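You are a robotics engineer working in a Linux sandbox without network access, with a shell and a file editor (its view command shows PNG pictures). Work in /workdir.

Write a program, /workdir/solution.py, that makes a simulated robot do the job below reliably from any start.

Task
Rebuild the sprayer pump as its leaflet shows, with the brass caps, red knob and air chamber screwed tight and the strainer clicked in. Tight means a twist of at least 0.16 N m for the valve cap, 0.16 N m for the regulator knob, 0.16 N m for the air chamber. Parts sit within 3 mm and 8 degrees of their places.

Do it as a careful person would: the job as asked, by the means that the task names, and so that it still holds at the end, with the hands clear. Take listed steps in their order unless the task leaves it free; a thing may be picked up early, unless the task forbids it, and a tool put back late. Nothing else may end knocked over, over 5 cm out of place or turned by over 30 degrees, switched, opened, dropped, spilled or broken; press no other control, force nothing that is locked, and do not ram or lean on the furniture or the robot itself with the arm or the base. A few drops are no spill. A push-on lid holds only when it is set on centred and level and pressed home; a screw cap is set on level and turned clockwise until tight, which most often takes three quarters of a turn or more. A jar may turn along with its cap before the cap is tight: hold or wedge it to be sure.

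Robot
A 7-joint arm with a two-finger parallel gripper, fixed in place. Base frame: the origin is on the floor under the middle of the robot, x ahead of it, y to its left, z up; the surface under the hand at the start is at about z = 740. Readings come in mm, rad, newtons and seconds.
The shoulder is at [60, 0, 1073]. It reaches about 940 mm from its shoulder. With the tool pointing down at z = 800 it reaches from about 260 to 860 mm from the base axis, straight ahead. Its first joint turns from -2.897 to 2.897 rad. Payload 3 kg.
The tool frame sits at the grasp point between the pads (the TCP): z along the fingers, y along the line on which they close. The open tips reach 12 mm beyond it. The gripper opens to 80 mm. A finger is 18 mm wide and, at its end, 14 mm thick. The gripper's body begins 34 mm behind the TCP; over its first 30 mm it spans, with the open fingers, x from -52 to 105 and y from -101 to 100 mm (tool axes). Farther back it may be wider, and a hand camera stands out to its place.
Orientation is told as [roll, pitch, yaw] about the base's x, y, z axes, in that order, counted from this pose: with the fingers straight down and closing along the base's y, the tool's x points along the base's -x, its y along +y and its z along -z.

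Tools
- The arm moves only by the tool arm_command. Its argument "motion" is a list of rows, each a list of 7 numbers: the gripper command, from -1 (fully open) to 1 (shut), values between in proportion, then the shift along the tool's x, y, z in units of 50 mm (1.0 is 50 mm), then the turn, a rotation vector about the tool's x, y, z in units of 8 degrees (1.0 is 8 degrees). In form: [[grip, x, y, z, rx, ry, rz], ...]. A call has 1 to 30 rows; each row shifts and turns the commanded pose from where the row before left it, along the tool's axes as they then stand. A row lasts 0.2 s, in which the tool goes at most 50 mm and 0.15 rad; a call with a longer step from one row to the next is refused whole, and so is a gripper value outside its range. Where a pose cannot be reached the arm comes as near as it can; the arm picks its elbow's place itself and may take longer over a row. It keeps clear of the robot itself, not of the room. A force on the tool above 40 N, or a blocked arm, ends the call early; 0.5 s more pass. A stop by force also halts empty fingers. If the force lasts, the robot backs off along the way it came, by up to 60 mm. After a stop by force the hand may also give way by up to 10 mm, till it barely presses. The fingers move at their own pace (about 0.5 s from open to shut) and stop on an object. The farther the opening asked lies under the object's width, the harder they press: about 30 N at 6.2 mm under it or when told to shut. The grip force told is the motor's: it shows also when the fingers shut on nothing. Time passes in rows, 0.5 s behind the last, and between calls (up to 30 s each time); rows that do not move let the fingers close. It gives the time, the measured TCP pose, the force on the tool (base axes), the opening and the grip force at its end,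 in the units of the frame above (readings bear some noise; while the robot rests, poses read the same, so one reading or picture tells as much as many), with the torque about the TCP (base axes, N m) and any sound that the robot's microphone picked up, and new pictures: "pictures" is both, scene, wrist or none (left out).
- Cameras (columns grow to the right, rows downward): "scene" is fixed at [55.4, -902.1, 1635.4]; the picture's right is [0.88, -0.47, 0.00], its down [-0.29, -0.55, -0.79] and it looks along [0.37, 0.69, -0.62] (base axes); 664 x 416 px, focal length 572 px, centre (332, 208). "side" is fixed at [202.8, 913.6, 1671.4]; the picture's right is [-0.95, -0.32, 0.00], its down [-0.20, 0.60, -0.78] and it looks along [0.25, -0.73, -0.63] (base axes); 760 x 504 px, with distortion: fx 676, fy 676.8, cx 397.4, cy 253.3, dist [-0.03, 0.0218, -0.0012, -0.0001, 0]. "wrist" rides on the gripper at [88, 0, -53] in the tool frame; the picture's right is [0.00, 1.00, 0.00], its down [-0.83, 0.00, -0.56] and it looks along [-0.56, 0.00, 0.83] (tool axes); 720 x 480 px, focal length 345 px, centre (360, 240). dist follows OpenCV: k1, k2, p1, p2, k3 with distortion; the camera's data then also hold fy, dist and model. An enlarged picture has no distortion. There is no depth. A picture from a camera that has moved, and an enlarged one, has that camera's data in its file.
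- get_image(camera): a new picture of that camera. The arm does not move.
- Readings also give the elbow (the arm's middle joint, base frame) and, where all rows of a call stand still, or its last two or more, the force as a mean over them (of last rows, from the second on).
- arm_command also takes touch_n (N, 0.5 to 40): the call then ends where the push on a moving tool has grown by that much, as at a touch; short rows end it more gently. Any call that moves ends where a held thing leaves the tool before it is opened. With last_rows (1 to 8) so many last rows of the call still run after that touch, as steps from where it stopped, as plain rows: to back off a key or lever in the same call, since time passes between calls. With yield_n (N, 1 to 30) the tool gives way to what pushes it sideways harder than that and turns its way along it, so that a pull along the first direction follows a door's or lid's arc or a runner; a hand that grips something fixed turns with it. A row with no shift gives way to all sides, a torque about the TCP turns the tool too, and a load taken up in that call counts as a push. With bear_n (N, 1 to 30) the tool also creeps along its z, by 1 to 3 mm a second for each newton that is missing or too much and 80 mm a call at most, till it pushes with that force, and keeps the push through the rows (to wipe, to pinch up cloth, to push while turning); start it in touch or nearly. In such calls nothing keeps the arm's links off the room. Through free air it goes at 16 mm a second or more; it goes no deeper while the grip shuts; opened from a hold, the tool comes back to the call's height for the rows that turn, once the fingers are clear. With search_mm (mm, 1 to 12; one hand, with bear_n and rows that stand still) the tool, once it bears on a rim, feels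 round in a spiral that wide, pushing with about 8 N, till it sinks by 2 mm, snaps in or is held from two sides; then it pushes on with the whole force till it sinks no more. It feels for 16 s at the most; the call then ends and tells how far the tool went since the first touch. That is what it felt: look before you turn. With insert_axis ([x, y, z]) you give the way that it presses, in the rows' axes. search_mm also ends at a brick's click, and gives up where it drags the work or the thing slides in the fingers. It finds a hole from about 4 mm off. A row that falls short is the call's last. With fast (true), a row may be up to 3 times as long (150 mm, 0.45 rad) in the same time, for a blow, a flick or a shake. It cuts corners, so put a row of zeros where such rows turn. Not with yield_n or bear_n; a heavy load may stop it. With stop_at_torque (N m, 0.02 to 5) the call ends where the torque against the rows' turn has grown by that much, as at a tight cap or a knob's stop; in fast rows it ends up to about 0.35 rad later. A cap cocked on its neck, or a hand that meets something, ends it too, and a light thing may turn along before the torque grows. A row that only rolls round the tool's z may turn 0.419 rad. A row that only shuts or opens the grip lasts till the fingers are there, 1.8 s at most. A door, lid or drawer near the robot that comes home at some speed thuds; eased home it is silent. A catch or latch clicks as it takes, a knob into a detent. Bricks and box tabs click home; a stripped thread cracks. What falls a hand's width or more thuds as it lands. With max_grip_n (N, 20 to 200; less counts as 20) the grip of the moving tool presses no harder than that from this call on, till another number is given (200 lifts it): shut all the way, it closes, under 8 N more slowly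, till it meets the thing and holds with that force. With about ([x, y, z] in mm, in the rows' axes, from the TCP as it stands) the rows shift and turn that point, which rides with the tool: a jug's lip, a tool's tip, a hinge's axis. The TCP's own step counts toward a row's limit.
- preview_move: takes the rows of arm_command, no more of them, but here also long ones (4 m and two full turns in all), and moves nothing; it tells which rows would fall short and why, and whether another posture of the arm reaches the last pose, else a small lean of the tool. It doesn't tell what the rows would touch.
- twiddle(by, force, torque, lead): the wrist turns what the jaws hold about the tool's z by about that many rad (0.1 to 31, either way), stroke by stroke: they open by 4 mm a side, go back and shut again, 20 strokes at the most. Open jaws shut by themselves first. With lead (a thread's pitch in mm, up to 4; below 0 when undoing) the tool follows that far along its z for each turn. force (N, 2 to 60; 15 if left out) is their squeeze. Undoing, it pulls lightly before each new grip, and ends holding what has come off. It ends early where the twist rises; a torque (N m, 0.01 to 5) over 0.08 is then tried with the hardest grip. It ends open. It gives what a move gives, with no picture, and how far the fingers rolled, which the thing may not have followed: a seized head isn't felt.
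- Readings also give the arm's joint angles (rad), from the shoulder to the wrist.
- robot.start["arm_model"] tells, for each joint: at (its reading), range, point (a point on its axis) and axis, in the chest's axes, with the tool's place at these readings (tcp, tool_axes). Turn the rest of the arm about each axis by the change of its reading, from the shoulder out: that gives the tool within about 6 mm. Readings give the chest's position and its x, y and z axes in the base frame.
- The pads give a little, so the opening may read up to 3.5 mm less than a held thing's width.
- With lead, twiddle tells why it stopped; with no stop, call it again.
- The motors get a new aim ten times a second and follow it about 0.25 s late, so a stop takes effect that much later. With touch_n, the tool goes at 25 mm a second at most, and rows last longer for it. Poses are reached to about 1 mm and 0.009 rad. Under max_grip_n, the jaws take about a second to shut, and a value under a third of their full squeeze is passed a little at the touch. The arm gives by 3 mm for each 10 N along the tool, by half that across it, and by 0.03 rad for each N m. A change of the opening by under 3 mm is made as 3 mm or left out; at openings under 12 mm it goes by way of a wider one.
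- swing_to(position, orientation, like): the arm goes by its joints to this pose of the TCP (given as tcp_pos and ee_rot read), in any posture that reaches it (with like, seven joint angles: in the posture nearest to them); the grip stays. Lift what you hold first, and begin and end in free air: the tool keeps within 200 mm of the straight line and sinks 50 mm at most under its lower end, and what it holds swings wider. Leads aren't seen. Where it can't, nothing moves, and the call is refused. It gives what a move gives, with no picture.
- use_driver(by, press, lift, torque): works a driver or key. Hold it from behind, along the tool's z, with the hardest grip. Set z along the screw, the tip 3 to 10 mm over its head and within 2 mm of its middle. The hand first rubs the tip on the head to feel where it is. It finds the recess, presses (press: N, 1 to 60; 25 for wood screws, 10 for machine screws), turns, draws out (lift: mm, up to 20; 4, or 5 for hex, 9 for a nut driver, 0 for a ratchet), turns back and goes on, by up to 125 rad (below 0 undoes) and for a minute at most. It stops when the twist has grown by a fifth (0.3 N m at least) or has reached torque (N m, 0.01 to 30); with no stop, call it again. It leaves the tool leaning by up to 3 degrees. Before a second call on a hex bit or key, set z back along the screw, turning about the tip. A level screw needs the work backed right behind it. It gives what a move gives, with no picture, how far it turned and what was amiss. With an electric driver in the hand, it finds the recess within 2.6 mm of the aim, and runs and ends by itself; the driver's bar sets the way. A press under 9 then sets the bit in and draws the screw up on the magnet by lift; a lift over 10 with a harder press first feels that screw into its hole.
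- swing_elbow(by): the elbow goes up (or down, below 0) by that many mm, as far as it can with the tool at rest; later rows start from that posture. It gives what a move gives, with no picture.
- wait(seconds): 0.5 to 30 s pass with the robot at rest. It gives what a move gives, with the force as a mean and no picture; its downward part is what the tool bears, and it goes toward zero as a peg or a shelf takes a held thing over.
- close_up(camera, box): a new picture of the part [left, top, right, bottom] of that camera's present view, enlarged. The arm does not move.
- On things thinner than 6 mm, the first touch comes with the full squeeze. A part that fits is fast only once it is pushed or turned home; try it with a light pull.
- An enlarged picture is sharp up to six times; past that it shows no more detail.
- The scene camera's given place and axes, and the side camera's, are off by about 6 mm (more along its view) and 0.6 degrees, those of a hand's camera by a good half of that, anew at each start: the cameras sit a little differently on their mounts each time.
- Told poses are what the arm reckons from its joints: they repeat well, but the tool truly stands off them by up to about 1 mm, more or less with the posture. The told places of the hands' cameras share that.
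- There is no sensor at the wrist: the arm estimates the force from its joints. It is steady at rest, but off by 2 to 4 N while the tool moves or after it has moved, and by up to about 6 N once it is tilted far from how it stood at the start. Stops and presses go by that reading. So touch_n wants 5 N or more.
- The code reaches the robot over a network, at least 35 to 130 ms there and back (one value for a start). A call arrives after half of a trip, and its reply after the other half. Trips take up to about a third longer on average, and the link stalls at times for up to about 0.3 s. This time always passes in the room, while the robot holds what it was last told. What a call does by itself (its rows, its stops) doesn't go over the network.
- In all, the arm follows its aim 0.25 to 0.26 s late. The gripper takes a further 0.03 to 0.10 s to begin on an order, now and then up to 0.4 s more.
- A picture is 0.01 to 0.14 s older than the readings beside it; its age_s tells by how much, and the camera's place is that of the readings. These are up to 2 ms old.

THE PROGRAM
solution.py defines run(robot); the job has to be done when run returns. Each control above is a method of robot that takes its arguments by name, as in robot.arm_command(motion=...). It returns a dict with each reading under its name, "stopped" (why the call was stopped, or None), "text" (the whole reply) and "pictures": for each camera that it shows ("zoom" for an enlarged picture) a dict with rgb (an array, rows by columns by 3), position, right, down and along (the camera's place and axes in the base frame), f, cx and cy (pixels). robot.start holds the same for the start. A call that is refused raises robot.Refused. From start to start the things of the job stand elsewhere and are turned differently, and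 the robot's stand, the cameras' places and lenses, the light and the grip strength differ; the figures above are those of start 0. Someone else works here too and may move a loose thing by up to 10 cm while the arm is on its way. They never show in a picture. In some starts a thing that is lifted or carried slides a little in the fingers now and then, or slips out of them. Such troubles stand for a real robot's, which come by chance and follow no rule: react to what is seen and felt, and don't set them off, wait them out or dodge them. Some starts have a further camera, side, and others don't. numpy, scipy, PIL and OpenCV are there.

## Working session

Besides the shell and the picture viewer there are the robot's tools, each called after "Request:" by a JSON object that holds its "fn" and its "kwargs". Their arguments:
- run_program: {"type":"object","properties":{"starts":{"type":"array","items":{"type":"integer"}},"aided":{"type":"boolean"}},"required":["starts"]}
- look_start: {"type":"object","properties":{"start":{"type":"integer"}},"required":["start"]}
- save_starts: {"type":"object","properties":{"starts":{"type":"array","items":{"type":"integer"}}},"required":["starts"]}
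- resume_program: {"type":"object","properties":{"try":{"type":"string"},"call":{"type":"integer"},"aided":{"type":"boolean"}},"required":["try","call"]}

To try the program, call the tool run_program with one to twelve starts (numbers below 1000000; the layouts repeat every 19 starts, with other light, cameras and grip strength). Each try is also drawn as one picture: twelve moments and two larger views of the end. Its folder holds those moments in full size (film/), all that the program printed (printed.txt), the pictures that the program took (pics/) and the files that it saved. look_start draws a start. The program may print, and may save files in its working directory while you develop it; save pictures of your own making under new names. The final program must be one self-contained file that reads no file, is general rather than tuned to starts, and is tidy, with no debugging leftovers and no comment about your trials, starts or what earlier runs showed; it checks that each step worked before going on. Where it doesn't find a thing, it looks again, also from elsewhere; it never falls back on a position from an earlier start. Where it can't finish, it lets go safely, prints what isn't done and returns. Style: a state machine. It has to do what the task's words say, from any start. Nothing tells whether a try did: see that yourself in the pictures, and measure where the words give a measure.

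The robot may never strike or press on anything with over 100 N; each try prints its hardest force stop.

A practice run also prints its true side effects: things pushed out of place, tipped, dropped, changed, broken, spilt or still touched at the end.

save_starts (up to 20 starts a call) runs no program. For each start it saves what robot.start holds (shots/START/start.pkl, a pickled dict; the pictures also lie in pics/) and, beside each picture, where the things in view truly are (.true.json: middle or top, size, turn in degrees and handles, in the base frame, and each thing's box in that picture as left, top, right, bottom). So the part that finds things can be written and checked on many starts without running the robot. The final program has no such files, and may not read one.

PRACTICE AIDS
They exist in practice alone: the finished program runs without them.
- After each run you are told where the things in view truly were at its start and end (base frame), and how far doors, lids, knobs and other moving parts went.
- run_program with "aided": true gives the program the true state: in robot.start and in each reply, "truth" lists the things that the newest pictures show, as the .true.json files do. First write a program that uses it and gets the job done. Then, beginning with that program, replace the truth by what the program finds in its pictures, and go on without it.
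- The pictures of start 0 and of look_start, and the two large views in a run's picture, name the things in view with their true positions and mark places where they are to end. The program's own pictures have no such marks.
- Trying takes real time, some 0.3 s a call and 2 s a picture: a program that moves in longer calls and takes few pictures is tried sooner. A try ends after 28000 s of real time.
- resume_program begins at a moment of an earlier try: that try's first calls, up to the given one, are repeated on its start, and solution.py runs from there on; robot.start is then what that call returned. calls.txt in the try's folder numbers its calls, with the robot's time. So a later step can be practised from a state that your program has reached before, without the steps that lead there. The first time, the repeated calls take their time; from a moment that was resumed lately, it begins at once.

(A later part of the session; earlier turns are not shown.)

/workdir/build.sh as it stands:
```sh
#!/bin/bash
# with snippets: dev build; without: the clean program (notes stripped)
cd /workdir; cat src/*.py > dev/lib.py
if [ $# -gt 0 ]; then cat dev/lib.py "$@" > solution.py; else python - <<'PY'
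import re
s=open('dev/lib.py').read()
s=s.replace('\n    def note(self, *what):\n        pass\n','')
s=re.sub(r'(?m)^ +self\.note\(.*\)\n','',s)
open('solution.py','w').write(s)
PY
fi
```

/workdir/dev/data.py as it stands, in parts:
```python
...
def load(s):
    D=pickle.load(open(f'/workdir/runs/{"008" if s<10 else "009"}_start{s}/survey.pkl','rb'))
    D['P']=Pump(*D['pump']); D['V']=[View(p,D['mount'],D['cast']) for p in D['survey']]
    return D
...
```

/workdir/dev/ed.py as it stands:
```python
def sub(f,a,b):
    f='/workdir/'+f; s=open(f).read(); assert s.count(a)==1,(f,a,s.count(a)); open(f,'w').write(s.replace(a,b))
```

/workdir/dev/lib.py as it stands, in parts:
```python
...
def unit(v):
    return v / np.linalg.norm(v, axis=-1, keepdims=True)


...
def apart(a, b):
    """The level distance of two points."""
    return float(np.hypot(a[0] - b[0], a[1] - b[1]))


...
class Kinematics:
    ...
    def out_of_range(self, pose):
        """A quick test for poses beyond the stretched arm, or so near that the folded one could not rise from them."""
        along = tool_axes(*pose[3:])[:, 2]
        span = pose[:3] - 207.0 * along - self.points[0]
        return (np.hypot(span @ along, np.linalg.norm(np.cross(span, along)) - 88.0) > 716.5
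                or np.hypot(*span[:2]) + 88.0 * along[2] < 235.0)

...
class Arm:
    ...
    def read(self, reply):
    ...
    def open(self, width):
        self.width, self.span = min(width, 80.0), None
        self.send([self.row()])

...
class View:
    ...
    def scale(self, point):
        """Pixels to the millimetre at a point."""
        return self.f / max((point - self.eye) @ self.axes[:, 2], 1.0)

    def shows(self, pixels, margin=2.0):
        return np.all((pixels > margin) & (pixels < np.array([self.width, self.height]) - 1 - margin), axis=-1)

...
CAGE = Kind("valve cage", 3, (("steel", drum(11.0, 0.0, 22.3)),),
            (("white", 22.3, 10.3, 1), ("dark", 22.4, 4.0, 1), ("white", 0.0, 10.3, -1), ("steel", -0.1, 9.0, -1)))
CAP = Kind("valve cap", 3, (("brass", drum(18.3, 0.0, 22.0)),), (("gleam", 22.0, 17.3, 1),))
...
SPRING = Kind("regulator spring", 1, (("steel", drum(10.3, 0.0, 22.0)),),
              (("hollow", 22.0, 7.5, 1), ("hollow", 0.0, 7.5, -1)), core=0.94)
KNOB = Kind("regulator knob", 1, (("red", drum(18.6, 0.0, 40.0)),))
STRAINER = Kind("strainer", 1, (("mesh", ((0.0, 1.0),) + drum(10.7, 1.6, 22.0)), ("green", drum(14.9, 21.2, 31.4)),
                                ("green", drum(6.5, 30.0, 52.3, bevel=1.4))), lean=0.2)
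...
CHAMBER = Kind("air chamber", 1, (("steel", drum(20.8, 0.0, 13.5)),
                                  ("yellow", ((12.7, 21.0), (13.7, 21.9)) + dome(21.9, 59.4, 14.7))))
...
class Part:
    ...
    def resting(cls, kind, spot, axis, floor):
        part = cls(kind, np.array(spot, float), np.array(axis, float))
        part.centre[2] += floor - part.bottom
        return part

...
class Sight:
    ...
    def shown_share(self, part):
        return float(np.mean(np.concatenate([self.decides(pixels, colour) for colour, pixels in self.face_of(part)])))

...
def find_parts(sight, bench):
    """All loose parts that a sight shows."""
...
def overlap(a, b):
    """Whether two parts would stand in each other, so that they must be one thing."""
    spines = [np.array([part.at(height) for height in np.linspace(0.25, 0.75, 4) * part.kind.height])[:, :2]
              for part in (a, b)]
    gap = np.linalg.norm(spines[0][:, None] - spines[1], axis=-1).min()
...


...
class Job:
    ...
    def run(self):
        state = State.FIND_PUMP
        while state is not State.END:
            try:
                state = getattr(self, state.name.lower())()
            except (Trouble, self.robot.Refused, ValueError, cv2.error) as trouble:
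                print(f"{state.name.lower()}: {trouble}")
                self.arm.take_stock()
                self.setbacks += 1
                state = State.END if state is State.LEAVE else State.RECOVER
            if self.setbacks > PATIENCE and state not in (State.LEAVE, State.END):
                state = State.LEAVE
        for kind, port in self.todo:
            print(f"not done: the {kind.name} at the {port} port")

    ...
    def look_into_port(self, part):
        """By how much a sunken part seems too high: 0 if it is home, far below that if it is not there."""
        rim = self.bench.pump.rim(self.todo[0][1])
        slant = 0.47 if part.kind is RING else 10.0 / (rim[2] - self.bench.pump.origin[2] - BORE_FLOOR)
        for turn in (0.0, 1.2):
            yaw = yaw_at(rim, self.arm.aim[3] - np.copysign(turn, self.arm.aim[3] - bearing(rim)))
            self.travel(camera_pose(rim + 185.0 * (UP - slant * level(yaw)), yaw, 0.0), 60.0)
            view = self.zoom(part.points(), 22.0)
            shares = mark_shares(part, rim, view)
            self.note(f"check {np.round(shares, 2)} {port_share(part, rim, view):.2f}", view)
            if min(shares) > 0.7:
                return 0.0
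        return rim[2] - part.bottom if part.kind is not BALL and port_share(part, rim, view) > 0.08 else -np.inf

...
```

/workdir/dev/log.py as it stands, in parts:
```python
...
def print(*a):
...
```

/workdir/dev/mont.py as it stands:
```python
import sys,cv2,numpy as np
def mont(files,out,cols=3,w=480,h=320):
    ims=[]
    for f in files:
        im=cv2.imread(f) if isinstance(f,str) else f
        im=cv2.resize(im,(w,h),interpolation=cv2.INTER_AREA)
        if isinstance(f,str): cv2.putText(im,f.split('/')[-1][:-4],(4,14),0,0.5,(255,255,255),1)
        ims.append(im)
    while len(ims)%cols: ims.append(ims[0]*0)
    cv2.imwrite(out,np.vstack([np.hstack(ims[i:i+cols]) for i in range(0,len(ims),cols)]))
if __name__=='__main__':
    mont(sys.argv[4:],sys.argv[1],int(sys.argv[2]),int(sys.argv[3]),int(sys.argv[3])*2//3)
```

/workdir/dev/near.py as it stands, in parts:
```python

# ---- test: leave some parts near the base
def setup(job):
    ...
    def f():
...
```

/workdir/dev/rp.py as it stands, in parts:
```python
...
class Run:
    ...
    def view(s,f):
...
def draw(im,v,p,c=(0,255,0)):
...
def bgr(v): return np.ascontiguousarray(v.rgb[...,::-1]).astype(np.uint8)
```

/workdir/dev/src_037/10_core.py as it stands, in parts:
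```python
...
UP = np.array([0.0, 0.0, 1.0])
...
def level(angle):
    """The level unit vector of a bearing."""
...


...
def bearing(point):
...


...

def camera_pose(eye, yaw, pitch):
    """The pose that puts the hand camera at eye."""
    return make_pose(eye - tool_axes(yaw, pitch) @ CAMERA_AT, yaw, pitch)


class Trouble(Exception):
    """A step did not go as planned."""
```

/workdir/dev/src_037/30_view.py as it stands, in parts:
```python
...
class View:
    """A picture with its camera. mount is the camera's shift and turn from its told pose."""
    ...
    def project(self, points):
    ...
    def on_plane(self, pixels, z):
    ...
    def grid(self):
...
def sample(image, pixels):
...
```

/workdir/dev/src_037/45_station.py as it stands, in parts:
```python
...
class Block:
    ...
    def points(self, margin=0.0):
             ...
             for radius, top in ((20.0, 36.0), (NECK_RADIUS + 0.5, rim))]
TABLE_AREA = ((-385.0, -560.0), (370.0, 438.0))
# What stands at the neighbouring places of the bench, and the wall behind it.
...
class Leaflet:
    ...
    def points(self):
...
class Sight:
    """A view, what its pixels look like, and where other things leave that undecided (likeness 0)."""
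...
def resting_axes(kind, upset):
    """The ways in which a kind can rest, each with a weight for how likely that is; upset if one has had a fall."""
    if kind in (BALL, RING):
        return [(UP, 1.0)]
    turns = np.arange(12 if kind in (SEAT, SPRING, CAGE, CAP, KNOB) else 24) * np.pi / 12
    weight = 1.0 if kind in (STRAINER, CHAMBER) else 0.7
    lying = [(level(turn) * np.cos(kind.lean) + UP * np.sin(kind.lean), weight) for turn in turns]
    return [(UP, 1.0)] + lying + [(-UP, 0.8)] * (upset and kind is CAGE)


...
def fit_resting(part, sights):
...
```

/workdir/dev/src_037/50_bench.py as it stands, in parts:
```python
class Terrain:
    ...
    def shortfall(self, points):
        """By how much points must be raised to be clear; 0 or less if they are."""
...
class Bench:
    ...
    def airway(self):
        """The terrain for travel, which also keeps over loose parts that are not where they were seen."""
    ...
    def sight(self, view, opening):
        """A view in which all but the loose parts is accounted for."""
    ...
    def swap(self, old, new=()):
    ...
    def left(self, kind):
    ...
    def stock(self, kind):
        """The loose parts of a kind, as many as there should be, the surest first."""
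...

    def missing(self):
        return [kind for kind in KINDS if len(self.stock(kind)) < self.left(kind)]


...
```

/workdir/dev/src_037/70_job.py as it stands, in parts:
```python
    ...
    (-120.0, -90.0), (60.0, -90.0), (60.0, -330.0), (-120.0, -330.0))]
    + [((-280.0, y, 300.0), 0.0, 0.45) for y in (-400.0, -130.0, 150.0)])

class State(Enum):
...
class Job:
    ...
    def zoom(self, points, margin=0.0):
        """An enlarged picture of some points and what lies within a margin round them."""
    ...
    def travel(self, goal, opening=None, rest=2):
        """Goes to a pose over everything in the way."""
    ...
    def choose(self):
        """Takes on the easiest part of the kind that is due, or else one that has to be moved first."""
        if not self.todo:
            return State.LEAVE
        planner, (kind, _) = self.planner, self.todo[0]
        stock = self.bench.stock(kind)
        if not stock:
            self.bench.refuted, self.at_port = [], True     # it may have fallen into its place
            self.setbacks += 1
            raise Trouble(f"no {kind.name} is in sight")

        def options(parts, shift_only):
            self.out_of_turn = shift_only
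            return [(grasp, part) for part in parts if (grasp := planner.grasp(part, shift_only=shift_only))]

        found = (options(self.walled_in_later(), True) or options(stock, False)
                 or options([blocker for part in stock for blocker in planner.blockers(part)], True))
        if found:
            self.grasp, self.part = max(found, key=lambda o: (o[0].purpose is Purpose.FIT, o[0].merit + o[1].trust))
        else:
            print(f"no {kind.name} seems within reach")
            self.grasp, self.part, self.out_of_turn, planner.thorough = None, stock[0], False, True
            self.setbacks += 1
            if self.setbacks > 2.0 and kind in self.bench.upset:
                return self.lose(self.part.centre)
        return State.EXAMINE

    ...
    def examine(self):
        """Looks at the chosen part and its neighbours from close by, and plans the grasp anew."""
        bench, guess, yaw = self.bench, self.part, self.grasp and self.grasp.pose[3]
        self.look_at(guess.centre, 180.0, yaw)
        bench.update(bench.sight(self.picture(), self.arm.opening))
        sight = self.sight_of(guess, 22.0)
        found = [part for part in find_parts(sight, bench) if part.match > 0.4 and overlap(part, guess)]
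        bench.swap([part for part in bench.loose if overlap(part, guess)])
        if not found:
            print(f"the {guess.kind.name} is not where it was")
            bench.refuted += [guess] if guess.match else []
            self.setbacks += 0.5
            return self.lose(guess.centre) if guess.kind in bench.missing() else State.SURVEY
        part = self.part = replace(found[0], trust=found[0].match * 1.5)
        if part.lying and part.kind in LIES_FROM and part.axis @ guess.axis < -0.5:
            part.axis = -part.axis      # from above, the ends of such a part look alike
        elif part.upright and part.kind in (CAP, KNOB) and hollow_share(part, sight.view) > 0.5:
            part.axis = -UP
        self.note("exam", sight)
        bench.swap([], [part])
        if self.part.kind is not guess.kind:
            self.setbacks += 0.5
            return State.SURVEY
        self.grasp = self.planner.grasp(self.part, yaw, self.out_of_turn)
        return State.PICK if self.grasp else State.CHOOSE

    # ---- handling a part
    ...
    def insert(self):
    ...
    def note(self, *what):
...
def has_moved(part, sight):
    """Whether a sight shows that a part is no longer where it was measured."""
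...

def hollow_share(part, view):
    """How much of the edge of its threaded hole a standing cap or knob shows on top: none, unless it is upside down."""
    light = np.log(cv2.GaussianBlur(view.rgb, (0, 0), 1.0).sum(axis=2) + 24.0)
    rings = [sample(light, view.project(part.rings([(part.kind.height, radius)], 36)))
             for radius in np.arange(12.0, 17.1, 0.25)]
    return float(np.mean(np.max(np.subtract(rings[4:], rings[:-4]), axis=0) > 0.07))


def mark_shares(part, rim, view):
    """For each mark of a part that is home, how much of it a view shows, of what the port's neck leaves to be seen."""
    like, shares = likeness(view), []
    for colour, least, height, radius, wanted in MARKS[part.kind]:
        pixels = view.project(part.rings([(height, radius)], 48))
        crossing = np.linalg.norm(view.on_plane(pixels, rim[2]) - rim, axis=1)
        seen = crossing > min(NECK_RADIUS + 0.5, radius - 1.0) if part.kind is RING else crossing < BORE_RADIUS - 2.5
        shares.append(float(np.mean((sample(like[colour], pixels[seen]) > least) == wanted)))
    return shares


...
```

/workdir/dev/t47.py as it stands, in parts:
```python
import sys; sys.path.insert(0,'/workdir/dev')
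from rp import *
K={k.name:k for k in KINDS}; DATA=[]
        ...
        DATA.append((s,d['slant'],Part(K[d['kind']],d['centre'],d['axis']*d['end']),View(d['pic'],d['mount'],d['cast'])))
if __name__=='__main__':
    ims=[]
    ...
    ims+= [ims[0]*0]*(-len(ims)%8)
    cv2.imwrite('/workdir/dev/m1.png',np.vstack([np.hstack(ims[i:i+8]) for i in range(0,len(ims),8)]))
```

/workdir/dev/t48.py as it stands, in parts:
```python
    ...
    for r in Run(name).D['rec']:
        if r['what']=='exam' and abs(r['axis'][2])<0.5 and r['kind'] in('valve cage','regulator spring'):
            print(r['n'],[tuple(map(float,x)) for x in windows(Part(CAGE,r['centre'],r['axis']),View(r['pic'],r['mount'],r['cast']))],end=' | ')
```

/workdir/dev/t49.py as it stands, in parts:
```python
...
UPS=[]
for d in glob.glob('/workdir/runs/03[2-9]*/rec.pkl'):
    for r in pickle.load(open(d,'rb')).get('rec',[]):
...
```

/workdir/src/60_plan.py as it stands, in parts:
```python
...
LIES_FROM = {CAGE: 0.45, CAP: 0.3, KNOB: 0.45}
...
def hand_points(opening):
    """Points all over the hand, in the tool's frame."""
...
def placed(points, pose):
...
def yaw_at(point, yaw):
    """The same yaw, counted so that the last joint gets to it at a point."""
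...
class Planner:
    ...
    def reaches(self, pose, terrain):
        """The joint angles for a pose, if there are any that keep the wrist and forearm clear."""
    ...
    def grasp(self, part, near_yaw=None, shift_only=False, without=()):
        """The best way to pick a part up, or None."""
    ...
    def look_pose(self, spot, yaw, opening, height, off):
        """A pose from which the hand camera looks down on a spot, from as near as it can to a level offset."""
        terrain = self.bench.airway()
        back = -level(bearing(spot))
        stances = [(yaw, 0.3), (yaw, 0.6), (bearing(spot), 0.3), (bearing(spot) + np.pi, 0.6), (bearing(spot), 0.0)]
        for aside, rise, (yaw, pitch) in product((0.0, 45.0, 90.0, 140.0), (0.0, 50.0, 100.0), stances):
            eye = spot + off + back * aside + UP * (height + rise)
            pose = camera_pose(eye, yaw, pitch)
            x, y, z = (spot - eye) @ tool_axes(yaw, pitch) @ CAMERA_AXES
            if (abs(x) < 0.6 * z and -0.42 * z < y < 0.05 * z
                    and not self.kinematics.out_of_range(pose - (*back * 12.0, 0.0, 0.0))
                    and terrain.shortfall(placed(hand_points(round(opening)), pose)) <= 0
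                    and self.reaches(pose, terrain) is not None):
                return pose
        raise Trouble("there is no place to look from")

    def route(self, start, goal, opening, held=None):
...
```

```bash
cd /workdir && sed -n 42,54p src/30_view.py && python - <<'E'
import sys; sys.path.insert(0,'dev')
from ed import sub
sub('src/45_station.py','TABLE_AREA = ((-385.0,','TABLE_AREA = ((-418.0,')
sub('src/45_station.py','weight = 1.0 if kind in (STRAINER, CHAMBER) else 0.7','weight = 1.0 if kind in (STRAINER, CHAMBER) else 0.85 if upset else 0.65')
sub('src/70_job.py','[((-280.0, y, 300.0), 0.0, 0.45) for y','[((-290.0, y, 300.0), 0.0, 0.58) for y')
sub('src/50_bench.py','''    def missing(self):''','''    def surplus(self):
        """Things seen only from afar that are one too many of their kind, the surest first."""
        parts = [part for part in self.loose if part not in self.stock(part.kind) and part.trust < 1.1]
        return sorted(parts, key=lambda part: -part.trust)

    def missing(self):''')
sub('src/70_job.py','''        if not stock:
            self.bench.refuted''','''        if not stock and self.bench.surplus() and self.setbacks < 6.0:      # it may have been taken for another kind
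            self.grasp, self.part, self.out_of_turn = None, replace(self.bench.surplus()[0], kind=kind), False
            return State.EXAMINE
        if not stock:
            self.bench.refuted''')
sub('src/70_job.py','''        part = self.part = replace(found[0], trust=found[0].match * 1.5)
        if part.lying and part.kind in LIES_FROM and part.axis @ guess.axis < -0.5:
            part.axis = -part.axis      # from above, the ends of such a part look alike
        elif part.upright and part.kind in (CAP, KNOB) and hollow_share(part, sight.view) > 0.5:
            part.axis = -UP
        self.note("exam", sight)
        bench.swap([], [part])
        if self.part.kind is not guess.kind:
            self.setbacks += 0.5
            return State.SURVEY
        self.grasp = self.planner.grasp(self.part, yaw, self.out_of_turn)
        return State.PICK if self.grasp else State.CHOOSE
''','''        part = found[0]
        if part.kind in (CAGE, SPRING) and part.lying and bench.left(CAGE):
            part = lying_cage(part, sight) or part
        if part.upright and part.kind in (CAP, KNOB) and shows_foot(part, sight.view):
            part.axis = -UP
        self.part = replace(part, trust=part.match * 1.5)
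        self.note("exam", sight)
        bench.swap([], [self.part])
        if part.kind is not guess.kind:
            self.setbacks += 0.5
            return State.SURVEY
        if part.lying and part.kind in LIES_FROM:
            self.tell_ends(guess.axis)
        self.grasp = self.planner.grasp(self.part, yaw, self.out_of_turn)
        return State.PICK if self.grasp else State.CHOOSE

    def tell_ends(self, likely):
        """Finds out which end of a lying cage, cap or knob is its top, by a slanting look at one of them."""
        part = self.part
        part.axis = np.copysign(1.0, part.axis @ likely) * part.axis
        for end in (part.axis, -part.axis):
            pose = camera_pose(part.centre + 185.0 * UP + 125.0 * end, yaw_at(part.centre, np.arctan2(*-end[1::-1])))
            if self.planner.can_look_from(pose, 60.0):
                self.travel(pose, 60.0)
                part.axis = -end if shows_foot(replace(part, axis=end), self.zoom(part.points(), 14.0)) else end
                self.note(f"ends {part.axis.round(1)}")
                return
''')
sub('src/10_core.py','def camera_pose(eye, yaw, pitch):','def camera_pose(eye, yaw, pitch=0.0):')
sub('src/70_job.py','''def hollow_share(part, view):
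    """How much of the edge of its threaded hole a standing cap or knob shows on top: none, unless it is upside down."""
    light = np.log(cv2.GaussianBlur(view.rgb, (0, 0), 1.0).sum(axis=2) + 24.0)
    rings = [sample(light, view.project(part.rings([(part.kind.height, radius)], 36)))
             for radius in np.arange(12.0, 17.1, 0.25)]
    return float(np.mean(np.max(np.subtract(rings[4:], rings[:-4]), axis=0) > 0.07))
''','''def lightness(view):
    return np.log(cv2.GaussianBlur(view.rgb, (0, 0), 1.0).sum(axis=2) + 24.0)


def shows_foot(part, view):
    """Whether the end of a cage, cap or knob that is taken for its top is really its open foot."""
    radii, light = (2.0, 7.0) if part.kind is CAGE else np.arange(12.0, 16.3, 0.25), lightness(view)
    rings = np.array([sample(light, view.project(part.rings([(part.kind.height, radius)], 36))) for radius in radii])
    if part.kind is CAGE:       # its top has a dark spot in the middle
        return np.median(rings[1] - rings[0]) < 0.6
    return np.mean(np.max(rings[4:] - rings[:-4], axis=0) > 0.06) > 0.36    # the foot shows the edge of its thread


def lying_cage(part, sight):
    """The cage that lies in a part's place, known by the dark windows along its axis; or None."""
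    light, spots = lightness(sight.view), sight.view.on_plane(sight.view.grid(), part.bottom + 20.0)[..., :2]
    inside = np.linalg.norm(spots - part.centre[:2], axis=-1) < 9.0
    _, labels = cv2.connectedComponents((light < np.percentile(light[inside], 75.0) - 0.8).astype(np.uint8))
    for label in np.flatnonzero(np.bincount(labels[inside])[1:] > 20) + 1:
        spreads, axes = np.linalg.eigh(np.cov(spots[labels == label].T))
        width, length = np.sqrt(12.0 * spreads)
        if 2.0 < width < 4.2 and 9.8 < length < 12.0:
            cage, agree = fit_resting(Part.resting(CAGE, part.centre, (*axes[:, 1], 0.0), part.bottom), [sight])
            return replace(cage, match=max(part.match, agree))
    return None
''')
sub('src/60_plan.py','''        terrain = self.bench.airway()
        back = -level(bearing(spot))
''','''        back = -level(bearing(spot))
''')
sub('src/60_plan.py','''            if (abs(x) < 0.6 * z and -0.42 * z < y < 0.05 * z
                    and not self.kinematics.out_of_range(pose - (*back * 12.0, 0.0, 0.0))
                    and terrain.shortfall(placed(hand_points(round(opening)), pose)) <= 0
                    and self.reaches(pose, terrain) is not None):
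                return pose
        raise Trouble("there is no place to look from")
''','''            if abs(x) < 0.6 * z and -0.42 * z < y < 0.05 * z and self.can_look_from(pose, opening):
                return pose
        raise Trouble("there is no place to look from")

    def can_look_from(self, pose, opening):
        """Whether the arm can hold a pose with ease, and clear of everything."""
        if self.kinematics.out_of_range(pose + (*level(bearing(pose)) * 12.0, 0.0, 0.0)):
            return False
        terrain = self.bench.airway()
        return (terrain.shortfall(placed(hand_points(round(opening)), pose)) <= 0
                and self.reaches(pose, terrain) is not None)
''')
E
./build.sh; cat > dev/t50.py <<'E'
import sys; sys.path.insert(0,'/workdir/dev')
from t47 import *
import glob
print('ends',[int(shows_foot(p,v)) for i,(s,sl,p,v) in enumerate(DATA) if i not in (0,1,2,3,12,13,14,15)]==[0,0,1,1]*15)
n={}
for d in sorted(glob.glob('/workdir/runs/03[2-9]*/rec.pkl')):
    for r in pickle.load(open(d,'rb')).get('rec',[]):
        if r['what']!='exam' or r['kind'] not in ('valve cage','regulator spring'): continue
        p=Part(K[r['kind']],r['centre'],r['axis']); v=View(r['pic'],r['mount'],r['cast'])
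        if p.lying:
            c=lying_cage(p,Sight(v,60.0)); t=r['truth']
            print(d[14:25],r['kind'][-4:],c and (round(c.match,2),(c.centre-(t['centre'] if t else p.centre)).round(1).tolist()),end=' | ')
        elif p.kind is CAGE: key=(bool(p.upright),bool(shows_foot(replace(p,axis=UP),v))); n[key]=n.get(key,0)+1
print(n)
E
python dev/t50.py
```

```text
    def shows(self, pixels, margin=2.0):
        return np.all((pixels > margin) & (pixels < np.array([self.width, self.height]) - 1 - margin), axis=-1)

    def tints(self, blur=0.8):
        """Redness, blueness (both without the camera's cast) and brightness of each pixel."""
        logs = np.log(cv2.GaussianBlur(self.rgb, (0, 0), blur) + 8.0)
        return logs[..., 0] - logs[..., 1] - self.cast[0], logs[..., 2] - logs[..., 1] - self.cast[1], logs[..., 1]

    def colour_cast(self):
        red, blue, _ = self.tints()
        wood = (abs(red - WOOD_TINT[0]) < 0.13) & (abs(blue - WOOD_TINT[1]) < 0.18)
        return self.cast + [np.median(red[wood]), np.median(blue[wood])] - WOOD_TINT

ends True
035_start73 cage (1.0, [-0.1, -0.2, 0.5]) | 035_start75 cage (1.0, [-0.4, -0.2, 0.4]) | 035_start75 cage (1.0, [0.5, 0.1, 0.4]) | 035_start75 cage (1.0, [-0.3, -0.1, 0.4]) | 035_start75 cage (1.0, [-0.1, -0.0, 0.4]) | 036_start80 cage (1.0, [-0.0, 0.0, 0.0]) | 036_start80 cage (1.0, [-0.0, -0.0, 0.0]) | 036_start80 cage (1.0, [0.0, 0.0, 0.0]) | 036_start82 cage (1.0, [0.2, -0.1, -0.8]) | 036_start82 cage (1.0, [-0.1, 0.2, -0.8]) | 038_start63 cage (1.0, [0.1, 0.7, 0.3]) | 038_start77 cage (1.0, [-0.7, 0.2, 0.5]) | 038_start77 cage (0.99, [0.2, 0.1, 0.5]) | 038_start77 ring (0.81, [0.2, -0.6, 0.7]) | 038_start89 cage (1.0, [-0.2, -0.6, -0.1]) | 038_start89 cage (1.0, [0.2, 0.1, -0.1]) | 038_start89 cage (1.0, [-0.1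, 0.1, -0.1]) | 038_start89 cage (1.0, [-0.3, 0.3, -0.1]) | 038_start89 cage (1.0, [0.0, 0.2, -0.1]) | 038_start89 cage (1.0, [-0.5, -0.6, -0.1]) | 038_start89 cage (1.0, [-0.4, 0.4, -0.1]) | 038_start89 cage (1.0, [-0.1, -0.8, -0.1]) | 038_start89 cage (1.0, [0.1, 0.1, -0.1]) | 038_start89 cage (1.0, [0.0, -0.5, -0.1]) | 039_start70 cage (1.0, [-0.5, -0.7, -0.1]) | 039_start89 cage (1.0, [-0.3, -0.5, 0.0]) | {(True, False): 100, (False, True): 6}
```

```bash
cd /workdir && python - <<'E'
import sys; sys.path.insert(0,'dev')
from ed import sub
sub('src/70_job.py','''        if part.upright and part.kind in (CAP, KNOB) and shows_foot(part, sight.view):
            part.axis = -UP
''','''        if part.kind in LIES_FROM and not part.lying:
            part.axis = -UP if shows_foot(replace(part, axis=UP), sight.view) else UP
''')
sub('src/70_job.py','except (Trouble, self.robot.Refused, ValueError, cv2.error) as trouble:','except (Trouble, self.robot.Refused, ValueError, IndexError, cv2.error) as trouble:')
sub('src/70_job.py','camera_pose(rim + 185.0 * (UP - slant * level(yaw)), yaw, 0.0)','camera_pose(rim + 185.0 * (UP - slant * level(yaw)), yaw)')
E
./build.sh dev/log.py dev/near.py; python -c "import ast;ast.parse(open('solution.py').read())"; awk 'length>120' dev/lib.py | head
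```

```text
(no output)
```

Request:
{"fn": "run_program", "kwargs": {"starts": [89,77,63], "aided": true}}

```text
start 89: the program ran to its end; ended at 2342 s after 1327 calls; force stops 0; side effects: none; picture: runs/040_start89/film.png
truly, at the start (base frame, mm): valve seat middle [537.0, -218.0, 744.0], turned -120.0 degrees; valve ball middle [777.0, -370.0, 748.0], turned 141.0 degrees; valve seat middle [394.0, -409.0, 744.0], turned -113.0 degrees; valve ball middle [583.0, -127.0, 748.0], turned 42.0 degrees; valve seat middle [687.0, -368.0, 744.0], turned -95.0 degrees; valve ball middle [619.0, -490.0, 748.0], turned -168.0 degrees; valve seat middle [343.0, -248.0, 744.0], turned -180.0 degrees; valve ball middle [591.0, -387.0, 748.0], turned 104.0 degrees; valve cage middle [469.0, -610.0, 751.0], turned 104.0 degrees; valve cage middle [702.0, -153.0, 751.0], turned 167.0 degrees; valve cage middle [651.0, -449.0, 751.0], turned -7.0 degrees; regulator plunger middle [574.0, -503.0, 754.0], turned 128.0 degrees; regulator spring middle [715.0, -418.0, 751.0], turned 127.0 degrees; sealing ring middle [350.0, -612.0, 757.0], turned -135.0 degrees; valve cap middle [331.0, -357.0, 751.0], turned -178.0 degrees; valve cap middle [263.0, -490.0, 751.0], turned -95.0 degrees
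truly, at the end (base frame, mm): valve seat middle [438.0, -453.0, 766.0], turned -121.0 degrees; valve ball middle [538.0, -449.0, 776.0], turned 180.0 degrees; valve seat middle [393.0, -498.0, 766.0], turned -115.0 degrees; valve ball middle [484.0, -407.0, 776.0], turned 59.0 degrees; valve seat middle [484.0, -407.0, 766.0], turned -87.0 degrees; valve ball middle [438.0, -453.0, 776.0], turned 160.0 degrees; valve seat middle [538.0, -449.0, 766.0], turned -113.0 degrees; valve ball middle [393.0, -498.0, 776.0], turned -86.0 degrees; valve cage middle [439.0, -453.0, 782.0], turned 100.0 degrees; valve cage middle [484.0, -407.0, 782.0], turned 166.0 degrees; valve cage middle [394.0, -498.0, 782.0], turned 1.0 degrees; regulator plunger middle [537.0, -450.0, 798.0], turned 130.0 degrees; regulator spring middle [537.0, -451.0, 805.0], turned 117.0 degrees; sealing ring middle [486.0, -501.0, 777.0], turned -130.0 degrees; valve cap middle [484.0, -407.0, 786.0], turned -178.0 degrees; valve cap middle [393.0, -498.0, 786.0], turned -78.0 degrees
insert: the part has slipped out of the fingers
insert: the part has slipped out of the fingers
insert: the part has slipped out of the fingers
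insert: the part has slipped out of the fingers
insert: the part has slipped out of the fingers
insert: the part has slipped out of the fingers
the regulator spring seems to have been moved
insert: the part has slipped out of the fingers
the sealing ring seems to have been moved

start 77: the program ran to its end; ended at 2096 s after 1290 calls; force stops 0; side effects: none; picture: runs/040_start77/film.png
truly, at the start (base frame, mm): valve seat middle [771.0, -71.0, 744.0], turned -114.0 degrees; valve ball middle [563.0, -47.0, 748.0], turned -172.0 degrees; valve seat middle [419.0, 44.0, 744.0], turned 174.0 degrees; valve ball middle [589.0, 7.0, 748.0], turned -68.0 degrees; valve seat middle [530.0, 81.0, 744.0], turned -44.0 degrees; valve ball middle [751.0, 95.0, 748.0], turned -59.0 degrees; valve seat middle [542.0, 6.0, 744.0], turned -37.0 degrees; valve ball middle [790.0, 38.0, 748.0], turned -165.0 degrees; valve cage middle [855.0, 155.0, 751.0], turned -94.0 degrees; valve cage middle [474.0, 114.0, 751.0], turned 44.0 degrees; valve cage middle [680.0, 287.0, 751.0], turned 35.0 degrees; regulator plunger middle [572.0, 182.0, 754.0], turned -167.0 degrees; regulator spring middle [505.0, 237.0, 751.0], turned 53.0 degrees; sealing ring middle [680.0, -285.0, 757.0], turned -90.0 degrees; valve cap middle [509.0, -466.0, 751.0], turned 65.0 degrees; valve cap middle [543.0, -124.0, 751.0], turned -45.0 degrees
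truly, at the end (base frame, mm): valve seat middle [630.0, -174.0, 766.0], turned -113.0 degrees; valve ball middle [630.0, -46.0, 776.0], turned -176.0 degrees; valve seat middle [630.0, -46.0, 766.0], turned 171.0 degrees; valve ball middle [630.0, -174.0, 776.0], turned -46.0 degrees; valve seat middle [698.0, -38.0, 766.0], turned -45.0 degrees; valve ball middle [698.0, -38.0, 776.0], turned -40.0 degrees; valve seat middle [630.0, -110.0, 766.0], turned -39.0 degrees; valve ball middle [630.0, -110.0, 776.0], turned 153.0 degrees; valve cage middle [630.0, -109.0, 782.0], turned -116.0 degrees; valve cage middle [630.0, -174.0, 782.0], turned -72.0 degrees; valve cage middle [630.0, -46.0, 782.0], turned 36.0 degrees; regulator plunger middle [699.0, -37.0, 798.0], turned -167.0 degrees; regulator spring middle [699.0, -36.0, 805.0], turned -34.0 degrees; sealing ring middle [697.0, -110.0, 777.0], turned -84.0 degrees; valve cap middle [630.0, -174.0, 786.0], turned 84.0 degrees; valve cap middle [630.0, -46.0, 786.0], turned -45.0 degrees
insert: the part has slipped out of the fingers
the valve seat seems to have been moved
the valve seat is not where it was
insert: the part has slipped out of the fingers
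insert: the part has slipped out of the fingers
choose: no valve cage is in sight
the valve cage is not at its port
insert: the part has slipped out of the fingers
the valve cage seems to have been moved
insert: the part has slipped out of the fingers
insert: the part has slipped out of the fingers
insert: the part has slipped out of the fingers

start 63: the program ran to its end; ended at 2266 s after 1367 calls; force stops 1, the hardest at 40 N; side effects: none; picture: runs/040_start63/film.png
truly, at the start (base frame, mm): valve seat middle [466.0, -16.0, 744.0], turned 67.0 degrees; valve ball middle [607.0, 329.0, 748.0], turned -178.0 degrees; valve seat middle [773.0, 280.0, 744.0], turned -51.0 degrees; valve ball middle [527.0, 303.0, 748.0], turned -34.0 degrees; valve seat middle [708.0, 152.0, 744.0], turned -54.0 degrees; valve ball middle [820.0, 38.0, 748.0], turned 91.0 degrees; valve seat middle [497.0, 208.0, 744.0], turned 74.0 degrees; valve ball middle [800.0, -12.0, 748.0], turned 14.0 degrees; valve cage middle [526.0, -27.0, 751.0], turned -85.0 degrees; valve cage middle [787.0, 194.0, 751.0], turned 72.0 degrees; valve cage middle [630.0, 383.0, 751.0], turned 147.0 degrees; regulator plunger middle [746.0, -88.0, 754.0], turned 171.0 degrees; regulator spring middle [772.0, 89.0, 751.0], turned 73.0 degrees; sealing ring middle [680.0, -185.0, 757.0], turned -90.0 degrees; valve cap middle [740.0, -249.0, 751.0], turned -161.0 degrees; valve cap middle [691.0, -342.0, 751.0], turned 166.0 degrees
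truly, at the end (base frame, mm): valve seat middle [630.0, 54.0, 766.0], turned 65.0 degrees; valve seat middle [630.0, -10.0, 766.0], turned -53.0 degrees; valve ball middle [630.0, 54.0, 776.0], turned -57.0 degrees; valve seat middle [630.0, -74.0, 766.0], turned -50.0 degrees; valve ball middle [698.0, 62.0, 776.0], turned 61.0 degrees; valve seat middle [698.0, 62.0, 766.0], turned 77.0 degrees; valve ball middle [630.0, -74.0, 776.0], turned 69.0 degrees; valve cage middle [630.0, -10.0, 782.0], turned -83.0 degrees; valve cage middle [630.0, -74.0, 782.0], turned 160.0 degrees; regulator plunger middle [699.0, 62.0, 798.0], turned 164.0 degrees; regulator spring middle [699.0, 63.0, 805.0], turned 106.0 degrees; sealing ring middle [698.0, -10.0, 777.0], turned -84.0 degrees; valve cap middle [630.0, -10.0, 786.0], turned -160.0 degrees; valve cap middle [630.0, -74.0, 786.0], turned -111.0 degrees; valve cap middle [630.0, 54.0, 786.0], turned 37.0 degrees; regulator knob middle [698.0, 62.0, 802.0], turned 14.0 degrees
insert: the part has slipped out of the fingers
insert: the part has slipped out of the fingers
insert: the part has slipped out of the fingers
insert: the part has slipped out of the fingers
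insert: the part has slipped out of the fingers
insert: the part has slipped out of the fingers
the regulator spring is not where it was
the regulator spring is not where it was
choose: no regulator spring is in sight
the regulator spring is not at its port
insert: the part has slipped out of the fingers
```

```bash
cd /workdir; for s in 89 77 63; do echo "== $s"; grep -E 'INJECT|^!!|pre (ST|L)|ends|END|force|search' runs/040_start$s/log.txt | grep -v "slipped" | sed -E 's/ fit\[.*//; s/ z[0-9.]+ o.*//' | cut -c1-100 | tr '\n' '|'; echo; done; grep -E "^(#|  #|[0-9]+s #)" runs/040_start63/log.txt | grep -A3 -B3 "passed its limit" | cut -c1-150
```

```text
== 89
INJECT #81 valve seat [-350.0,108.0,71.0] r330|INJECT #244 valve ball [-310.0,-71.0,67.0] r362|INJECT #371 valve cage [-322.0,29.0,78.0] r343|660s #455 cage ends [ 0.9 -0.5 -0. ]|670s #459 cage pre STAND at[254.0,-219.0,751.0] m1.00 y0.3 p0.9|INJECT #488 valve cage [-371.0,-46.0,81.0] r298|INJECT #625 valve cap [-326.0,-84.0,78.0] r350|987s #638 cap pre LAY at[188.0,-320.0,751.0] m0.96 y0.1 p0.9|1175s #719 cap ends [1. 0. 0.]|1180s #722 cap pre STAND at[235.0,-374.0,758.0] m0.96 y1.1 p1.0|1492s #878 spring pre STAND at[275.0,-333.0,750.0] m0.42 y1.7 p0.9|!! 878 the regulator spring seems to have been moved|1505s #886 spring pre STAND at[276.0,-331.0,750.0] m0.48 y0.1 p-0.3|INJECT #979 regulator knob [-354.0,-75.0,86.0] r322|1664s #992 knob ends [-0.2 -1.  -0. ]|1672s #995 knob pre STAND at[152.0,-291.0,759.0] m0.96 y-0.5 p0.9|1896s #1082 strainer pre STAND at[199.0,-694.0,755.0] m0.86 y1.2 p-0.3|!! 1141 the sealing ring seems to have been moved|2162s #1249 chamber pre STAND at[292.0,-561.0,762.0] m0.80 y3.9 p-0.3|END 0|
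== 77
INJECT #81 valve seat [-314.0,63.0,72.0] r353|!! 158 the valve seat seems to have been moved|!! 162 the valve seat is not where it was|INJECT #242 valve ball [-357.0,-55.0,69.0] r349|INJECT #374 valve cage [-317.0,51.0,81.0] r353|!! 505 choose: no valve cage is in sight|!! 515 the valve cage is not at its port|708s #529 cage search None truth[]|INJECT #579 valve cage [-328.0,83.0,79.0] r337|819s #611 cage ends [ 0.2 -1.  -0. ]|828s #615 cage pre STAND at[428.0,-40.0,752.0] m1.00 y1.8 p-0.4|!! 615 the valve cage seems to have been moved|836s #622 cage ends [ 0.2 -1.  -0. ]|839s #625 cage pre STAND at[428.0,-40.0,752.0] m0.98 y1.8 p-0.4|INJECT #749 valve cap [-349.0,134.0,76.0] r316|INJECT #948 regulator spring [-321.0,63.0,74.0] r347|INJECT #1027 regulator knob [-366.0,115.0,84.0] r298|1601s #1040 knob pre STAND at[305.0,12.0,759.0] m0.95 y0.9 p1.0|1812s #1127 strainer pre STAND at[587.0,-370.0,756.0] m0.81 y-1.1 p0.9|1934s #1220 chamber pre STAND at[534.0,-230.0,763.0] m0.81 y0.4 p-0.4|END 0|
== 63
INJECT #78 valve seat [-365.0,14.0,70.0] r299|  #136 arm_command stopped in row 6: the force on the tool passed its limit at 40 N (the readings ar|INJECT #249 valve ball [-329.0,-88.0,68.0] r351|INJECT #428 valve cage [-368.0,25.0,80.0] r296|684s #510 cage pre STAND at[305.0,12.0,751.0] m1.00 y0.6 p0.9|INJECT #546 valve cage [-359.0,-119.0,80.0] r332|INJECT #693 valve cap [-341.0,55.0,78.0] r327|INJECT #894 regulator spring [-329.0,-77.0,71.0] r346|!! 922 the regulator spring is not where it was|!! 929 the regulator spring is not where it was|!! 970 choose: no regulator spring is in sight|!! 980 the regulator spring is not at its port|1582s #991 spring search (858,[-15,37,25]) truth[]|1610s #1008 spring pre STAND at[431.0,-63.0,750.0] m0.46 y0.1 p0.8|INJECT #1080 regulator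 knob [-323.0,135.0,85.0] r364|1943s #1180 strainer pre STAND at[538.0,-83.0,755.0] m0.84 y1.7 p-0.3|2093s #1292 chamber pre STAND at[604.0,-211.0,762.0] m0.78 y0.4 p-0.4|END 0|
172s #125 seat pre FIT at[708.0,152.0,745.0] m0.95 y-1.5 p0.0 fit[0.4,-0.5] 1.00 sh1.00 co1.00 truth[-0.1,-0.1,-0.5]
180s #132 seat over o20.3 fit[-0.4,-0.1] 1.00 sh0.90 co1.00 truth([-0.5,0.1,0.5],0)
180s #133 seat shift [-0.5  0.1] 1.00 z816.9 o20.3 F[2.0,2.0,2.0]
  #136 arm_command stopped in row 6: the force on the tool passed its limit at 40 N (the readings are from after the stop); the c {}
186s #137 seat in high 0.4 z799.4 o20.3 F[-2.0,1.0,6.0]
192s #143 seat check [1. 1. 1.] 0.60 truth([-0.5,-0.3,-0.7],0)
201s #150 seat pre SHIFT at[281.0,-15.0,745.0] m0.96 y0.1 p0.7 fit[-0.0,0.6] 1.00 sh1.00 co1.00 truth[-0.2,0.5,-0.5]
```

```bash
cd /workdir && grep -E "^[0-9]+s #(99[0-9]|100[0-9])|^!! (99|100)" runs/040_start63/log.txt | cut -c1-140; grep -E "^[0-9]+s #5[3-6][0-9] " runs/040_start77/log.txt | cut -c1-120 | head -4; cat > dev/t51.py <<'E'
import sys; sys.path.insert(0,'/workdir/dev')
from rp import *
import glob
ims=[]; SP=[]
for d in sorted(glob.glob('/workdir/runs/0[34]*/rec.pkl')):
    for r in pickle.load(open(d,'rb')).get('rec',[]):
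        if r['what'] in('exam','pre') and r['kind']=='regulator spring' and abs(r['axis'][2])<0.5 and '038' not in d:
            v=View(r['pic'],r['mount'],r['cast']); c=v.project(r['centre'][None])[0]; s=v.scale(r['centre'])*20; SP.append((r,v))
            S=Sight(v,r['opening']); like=np.repeat((S.like['steel']*127+128).astype(np.uint8)[...,None],3,2)
            p=Part(SPRING,r['centre'],r['axis'])
            im=np.vstack([cv2.resize(cv2.getRectSubPix(x,(int(2*s),int(2*s)),tuple(map(float,c))),(200,200),interpolation=cv2.INTER_AREA) for x in (bgr(v),draw(like,v,p))])
            cv2.putText(im,f"{d[14:25]} {r['n']} {r['what']}",(3,14),0,0.45,(0,255,255)); ims.append(im)
if __name__=='__main__':
    print(len(ims)); cv2.imwrite('/workdir/dev/m1.png',np.hstack(ims[:7]))
E
python dev/t51.py
```

```text
1582s #991 spring search (858,[-15,37,25]) truth[]
1582s #991 spring plan NONE
1606s #1005 spring exam axis[1.0,-0.1,0.0] m0.46 truth([-0.3,-2.1,-0.3],90)
1610s #1008 spring pre STAND at[431.0,-63.0,750.0] m0.46 y0.1 p0.8 fit[0.5,0.3] 0.39 sh1.00 co0.79 truth[-0.3,-2.1,-0.3]
735s #546 cage pre SHIFT at[330.0,-52.0,752.0] m0.93 y0.1 p0.3 fit[0.1,-0.2] 0.97 sh1.00 co1.00 truth[0.7,0.0,-0.9]
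746s #556 cage down o21.2 fit[-0.0,0.1] 0.98 sh0.90 co0.98 truth([-0.7,1.2,1.1],0)
758s #566 cage pre FIT at[429.0,-64.0,752.0] m0.88 y0.1 p0.0 fit[-0.2,-0.2] 0.89 sh1.00 co1.00 truth[0.0,-0.3,-0.9]
10
```

View /workdir/dev/m1.png

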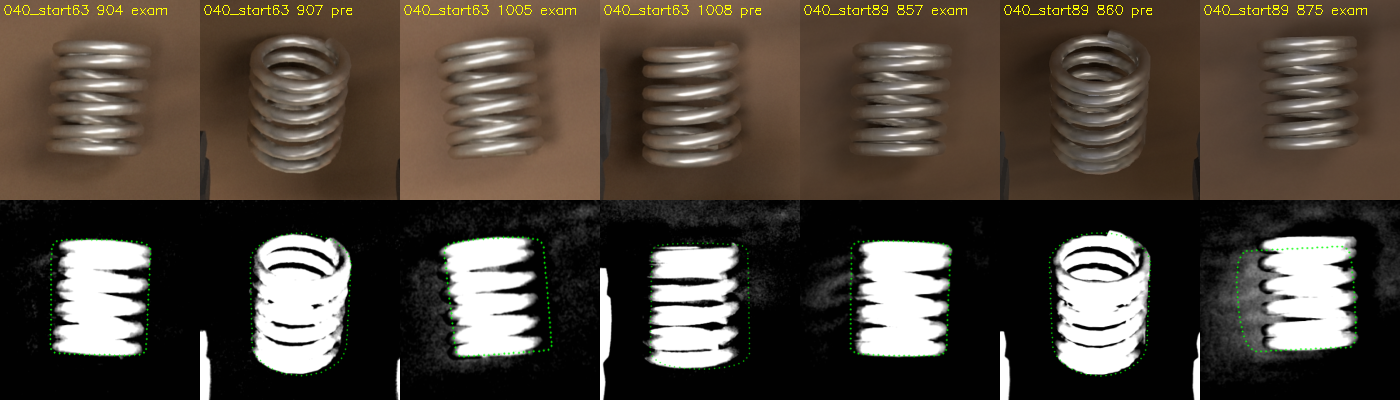

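```bash
cd /workdir && python - <<'E'
import sys; sys.path.insert(0,'dev')
from ed import sub
s=open('src/70_job.py').read(); a=s.index('def lying_cage'); b=s.index('def mark_shares')
s=s[:a]+'''def by_pattern(part, sight, cages_left):
    """Measures a lying cage or spring anew. Their outlines are alike, and as long as wide; their patterns are not."""
    if part.kind not in (CAGE, SPRING) or not part.lying:
        return part
    light, spots = lightness(sight.view), sight.view.on_plane(sight.view.grid(), part.bottom + 18.0)[..., :2]
    inside = np.linalg.norm(spots - part.centre[:2], axis=-1) < 9.0
    _, labels = cv2.connectedComponents((light < np.percentile(light[inside], 75.0) - 0.8).astype(np.uint8))
    for label in np.flatnonzero(np.bincount(labels[inside])[1:] > 20) + 1:
        spreads, axes = np.linalg.eigh(np.cov(spots[labels == label].T))
        width, length = np.sqrt(12.0 * spreads)
        if cages_left and 2.0 < width < 4.2 and 9.8 < length < 12.0:    # a dark window along a cage's axis
            cage, agree = fit_resting(Part.resting(CAGE, part.centre, (*axes[:, 1], 0.0), part.bottom), [sight])
            return replace(cage, match=max(part.match, agree))
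    slopes = sum(np.gradient(light, axis=i)[inside, None] * unit(np.gradient(spots, axis=i)[inside]) for i in (0, 1))
    spreads, axes = np.linalg.eigh(np.cov(slopes.T))
    if part.kind is CAGE or spreads[1] < 4.0 * spreads[0]:
        return part
    steel = (sight.like["steel"] > 0.9) & (np.linalg.norm(spots - part.centre[:2], axis=-1) < 17.0)
    middle = np.median(sight.view.on_plane(sight.view.grid()[steel], part.centre[2]), axis=0)
    return replace(part, centre=middle, axis=np.append(axes[:, 1], 0.0), match=max(part.match, 0.7))  # across its coils


'''+s[b:]
open('src/70_job.py','w').write(s)
sub('src/70_job.py','''        found = [part for part in find_parts(sight, bench) if part.match > 0.4 and overlap(part, guess)]
''','''        found = [by_pattern(part, sight, bench.left(CAGE)) for part in find_parts(sight, bench) if overlap(part, guess)]
        found = [part for part in found if part.match > 0.4]
''')
sub('src/70_job.py','''        if part.kind in (CAGE, SPRING) and part.lying and bench.left(CAGE):
            part = lying_cage(part, sight) or part
''','')
E
./build.sh; cat > dev/t52.py <<'E'
import sys; sys.path.insert(0,'/workdir/dev')
from t51 import *
for r,v in SP:
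    if r['what']!='exam': continue
    p=Part(SPRING,r['centre'],r['axis']); S=Sight(v,r['opening']); q=by_pattern(p,S,1); t=r['truth']
    print(r['n'],q.kind.name[-4:],q.match,p.axis.round(2),q.axis.round(2),t and ((p.centre-t['centre']).round(1),(q.centre-t['centre']).round(1)),has_moved(q,S))
for name in ('038_start89','038_start77','040_start77','040_start89'):
    for r in Run(name).D['rec']:
        if r['what']=='exam' and abs(r['axis'][2])<0.5 and r['kind']=='valve cage':
            print(round(by_pattern(Part(CAGE,r['centre'],r['axis']),Sight(View(r['pic'],r['mount'],r['cast']),60.),1).match,2),end=' ')
print()
R=Run('040_start77'); B=R.bench; B.upset={CAGE}; tgt=np.array([330.,-52,751])
for f in R.files:
    n=int(f.split('/')[-1].split('_')[0])
    if 374<n<506 and 'wrist' in f:
        v=R.view(f); px=v.project(tgt[None])
        if v.shows(px).all() and (tgt-v.eye)@v.axes[:,2]>0:
            S=B.sight(v,80.); print(n,px.round(),[(p.kind.name[-6:],p.axis.round(1).tolist(),round(p.match,2),round(S.shown_share(p),2)) for p in find_parts(S,B) if apart(p.centre,tgt)<25])
E
python dev/t52.py; grep -E "^[0-9]+s #(3[789]|4[0-9])[0-9] |^!! (3[789]|4)" runs/040_start77/log.txt | cut -c1-100
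```

```text
904 ring 0.7 [-0.95  0.3   0.  ] [-0.95  0.32  0.  ] (array([-0.2,  0.8,  0.3]), array([-0.8,  0.7,  0.3])) False
1005 ring 0.7 [ 1.  -0.1  0. ] [-1.    0.08  0.  ] (array([0.3, 2.1, 0.3]), array([-0.4, -0.2,  0.3])) False
857 ring 0.7 [-0.52  0.85  0.  ] [-0.53  0.85  0.  ] (array([0.3, 0. , 0.4]), array([0.5, 0.4, 0.4])) False
875 ring 0.7 [0.77 0.64 0.  ] [-0.62  0.78  0.  ] (array([-0.6, -1.4,  0.4]), array([0.1, 1.1, 0.4])) False
883 ring 0.7 [-0.66  0.76  0.  ] [-0.67  0.74  0.  ] (array([-0.2,  0.7,  0.4]), array([0.5, 0.9, 0.4])) False
1.0 1.0 1.0 1.0 1.0 1.0 1.0 1.0 1.0 1.0 1.0 0.99 1.0 1.0 0.98 1.0 
422 [[362. 106.]] [('e cage', [0.0, 0.0, 1.0], 0.89, 1.0)]
433 [[701.  23.]] [('e cage', [0.0, 0.0, 1.0], 0.8, 0.83)]
435 [[402.  21.]] [('e cage', [0.0, 0.0, 1.0], 0.81, 1.0)]
437 [[113.  19.]] [('e cage', [0.0, 0.0, 1.0], 0.87, 0.98)]
446 [[675.  80.]] [('e cage', [0.0, 0.0, 1.0], 0.89, 1.0)]
449 [[634. 377.]] [('e cage', [0.0, 0.0, 1.0], 0.85, 1.0)]
460 [[585. 181.]] [('e cage', [0.0, 0.0, 1.0], 0.84, 1.0)]
462 [[253. 180.]] [('e cage', [0.0, 0.0, 1.0], 0.81, 1.0)]
!! 374 insert: the part has slipped out of the fingers
563s #427 cage pre FIT at[680.0,286.0,752.0] m0.95 y0.1 p0.0 fit[0.2,0.8] 0.99 sh1.00 co0.98 truth[0
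574s #436 cage over o21.2 fit[-0.1,-0.2] 0.69 sh0.48 co0.60 truth([-0.6,0.3,1.2],0)
584s #444 cage in high -0.1 z799.6 o21.2 F[-3.0,-0.0,6.0]
592s #450 cage touch -0.6 z805.6 o0.0 F[-4.0,-2.0,4.0]
617s #460 cage pre SHIFT at[855.0,154.0,752.0] m0.95 y-1.1 p-0.2 fit[0.7,0.8] 1.00 sh1.00 co1.00 tru
631s #472 cage down o21.2 fit[0.1,0.1] 1.00 sh0.65 co1.00 truth([1.6,0.5,0.2],0)
646s #483 cage pre FIT at[579.0,60.0,752.0] m0.95 y0.1 p0.0 fit[-0.5,-0.5] 0.84 sh1.00 co0.62 truth[
654s #490 cage over o21.2 fit[0.2,0.3] 0.15 sh0.00 co0.62 truth([0.5,0.4,0.9],0)
664s #497 cage in high -0.3 z799.5 o21.2 F[-3.0,-2.0,5.0]
```

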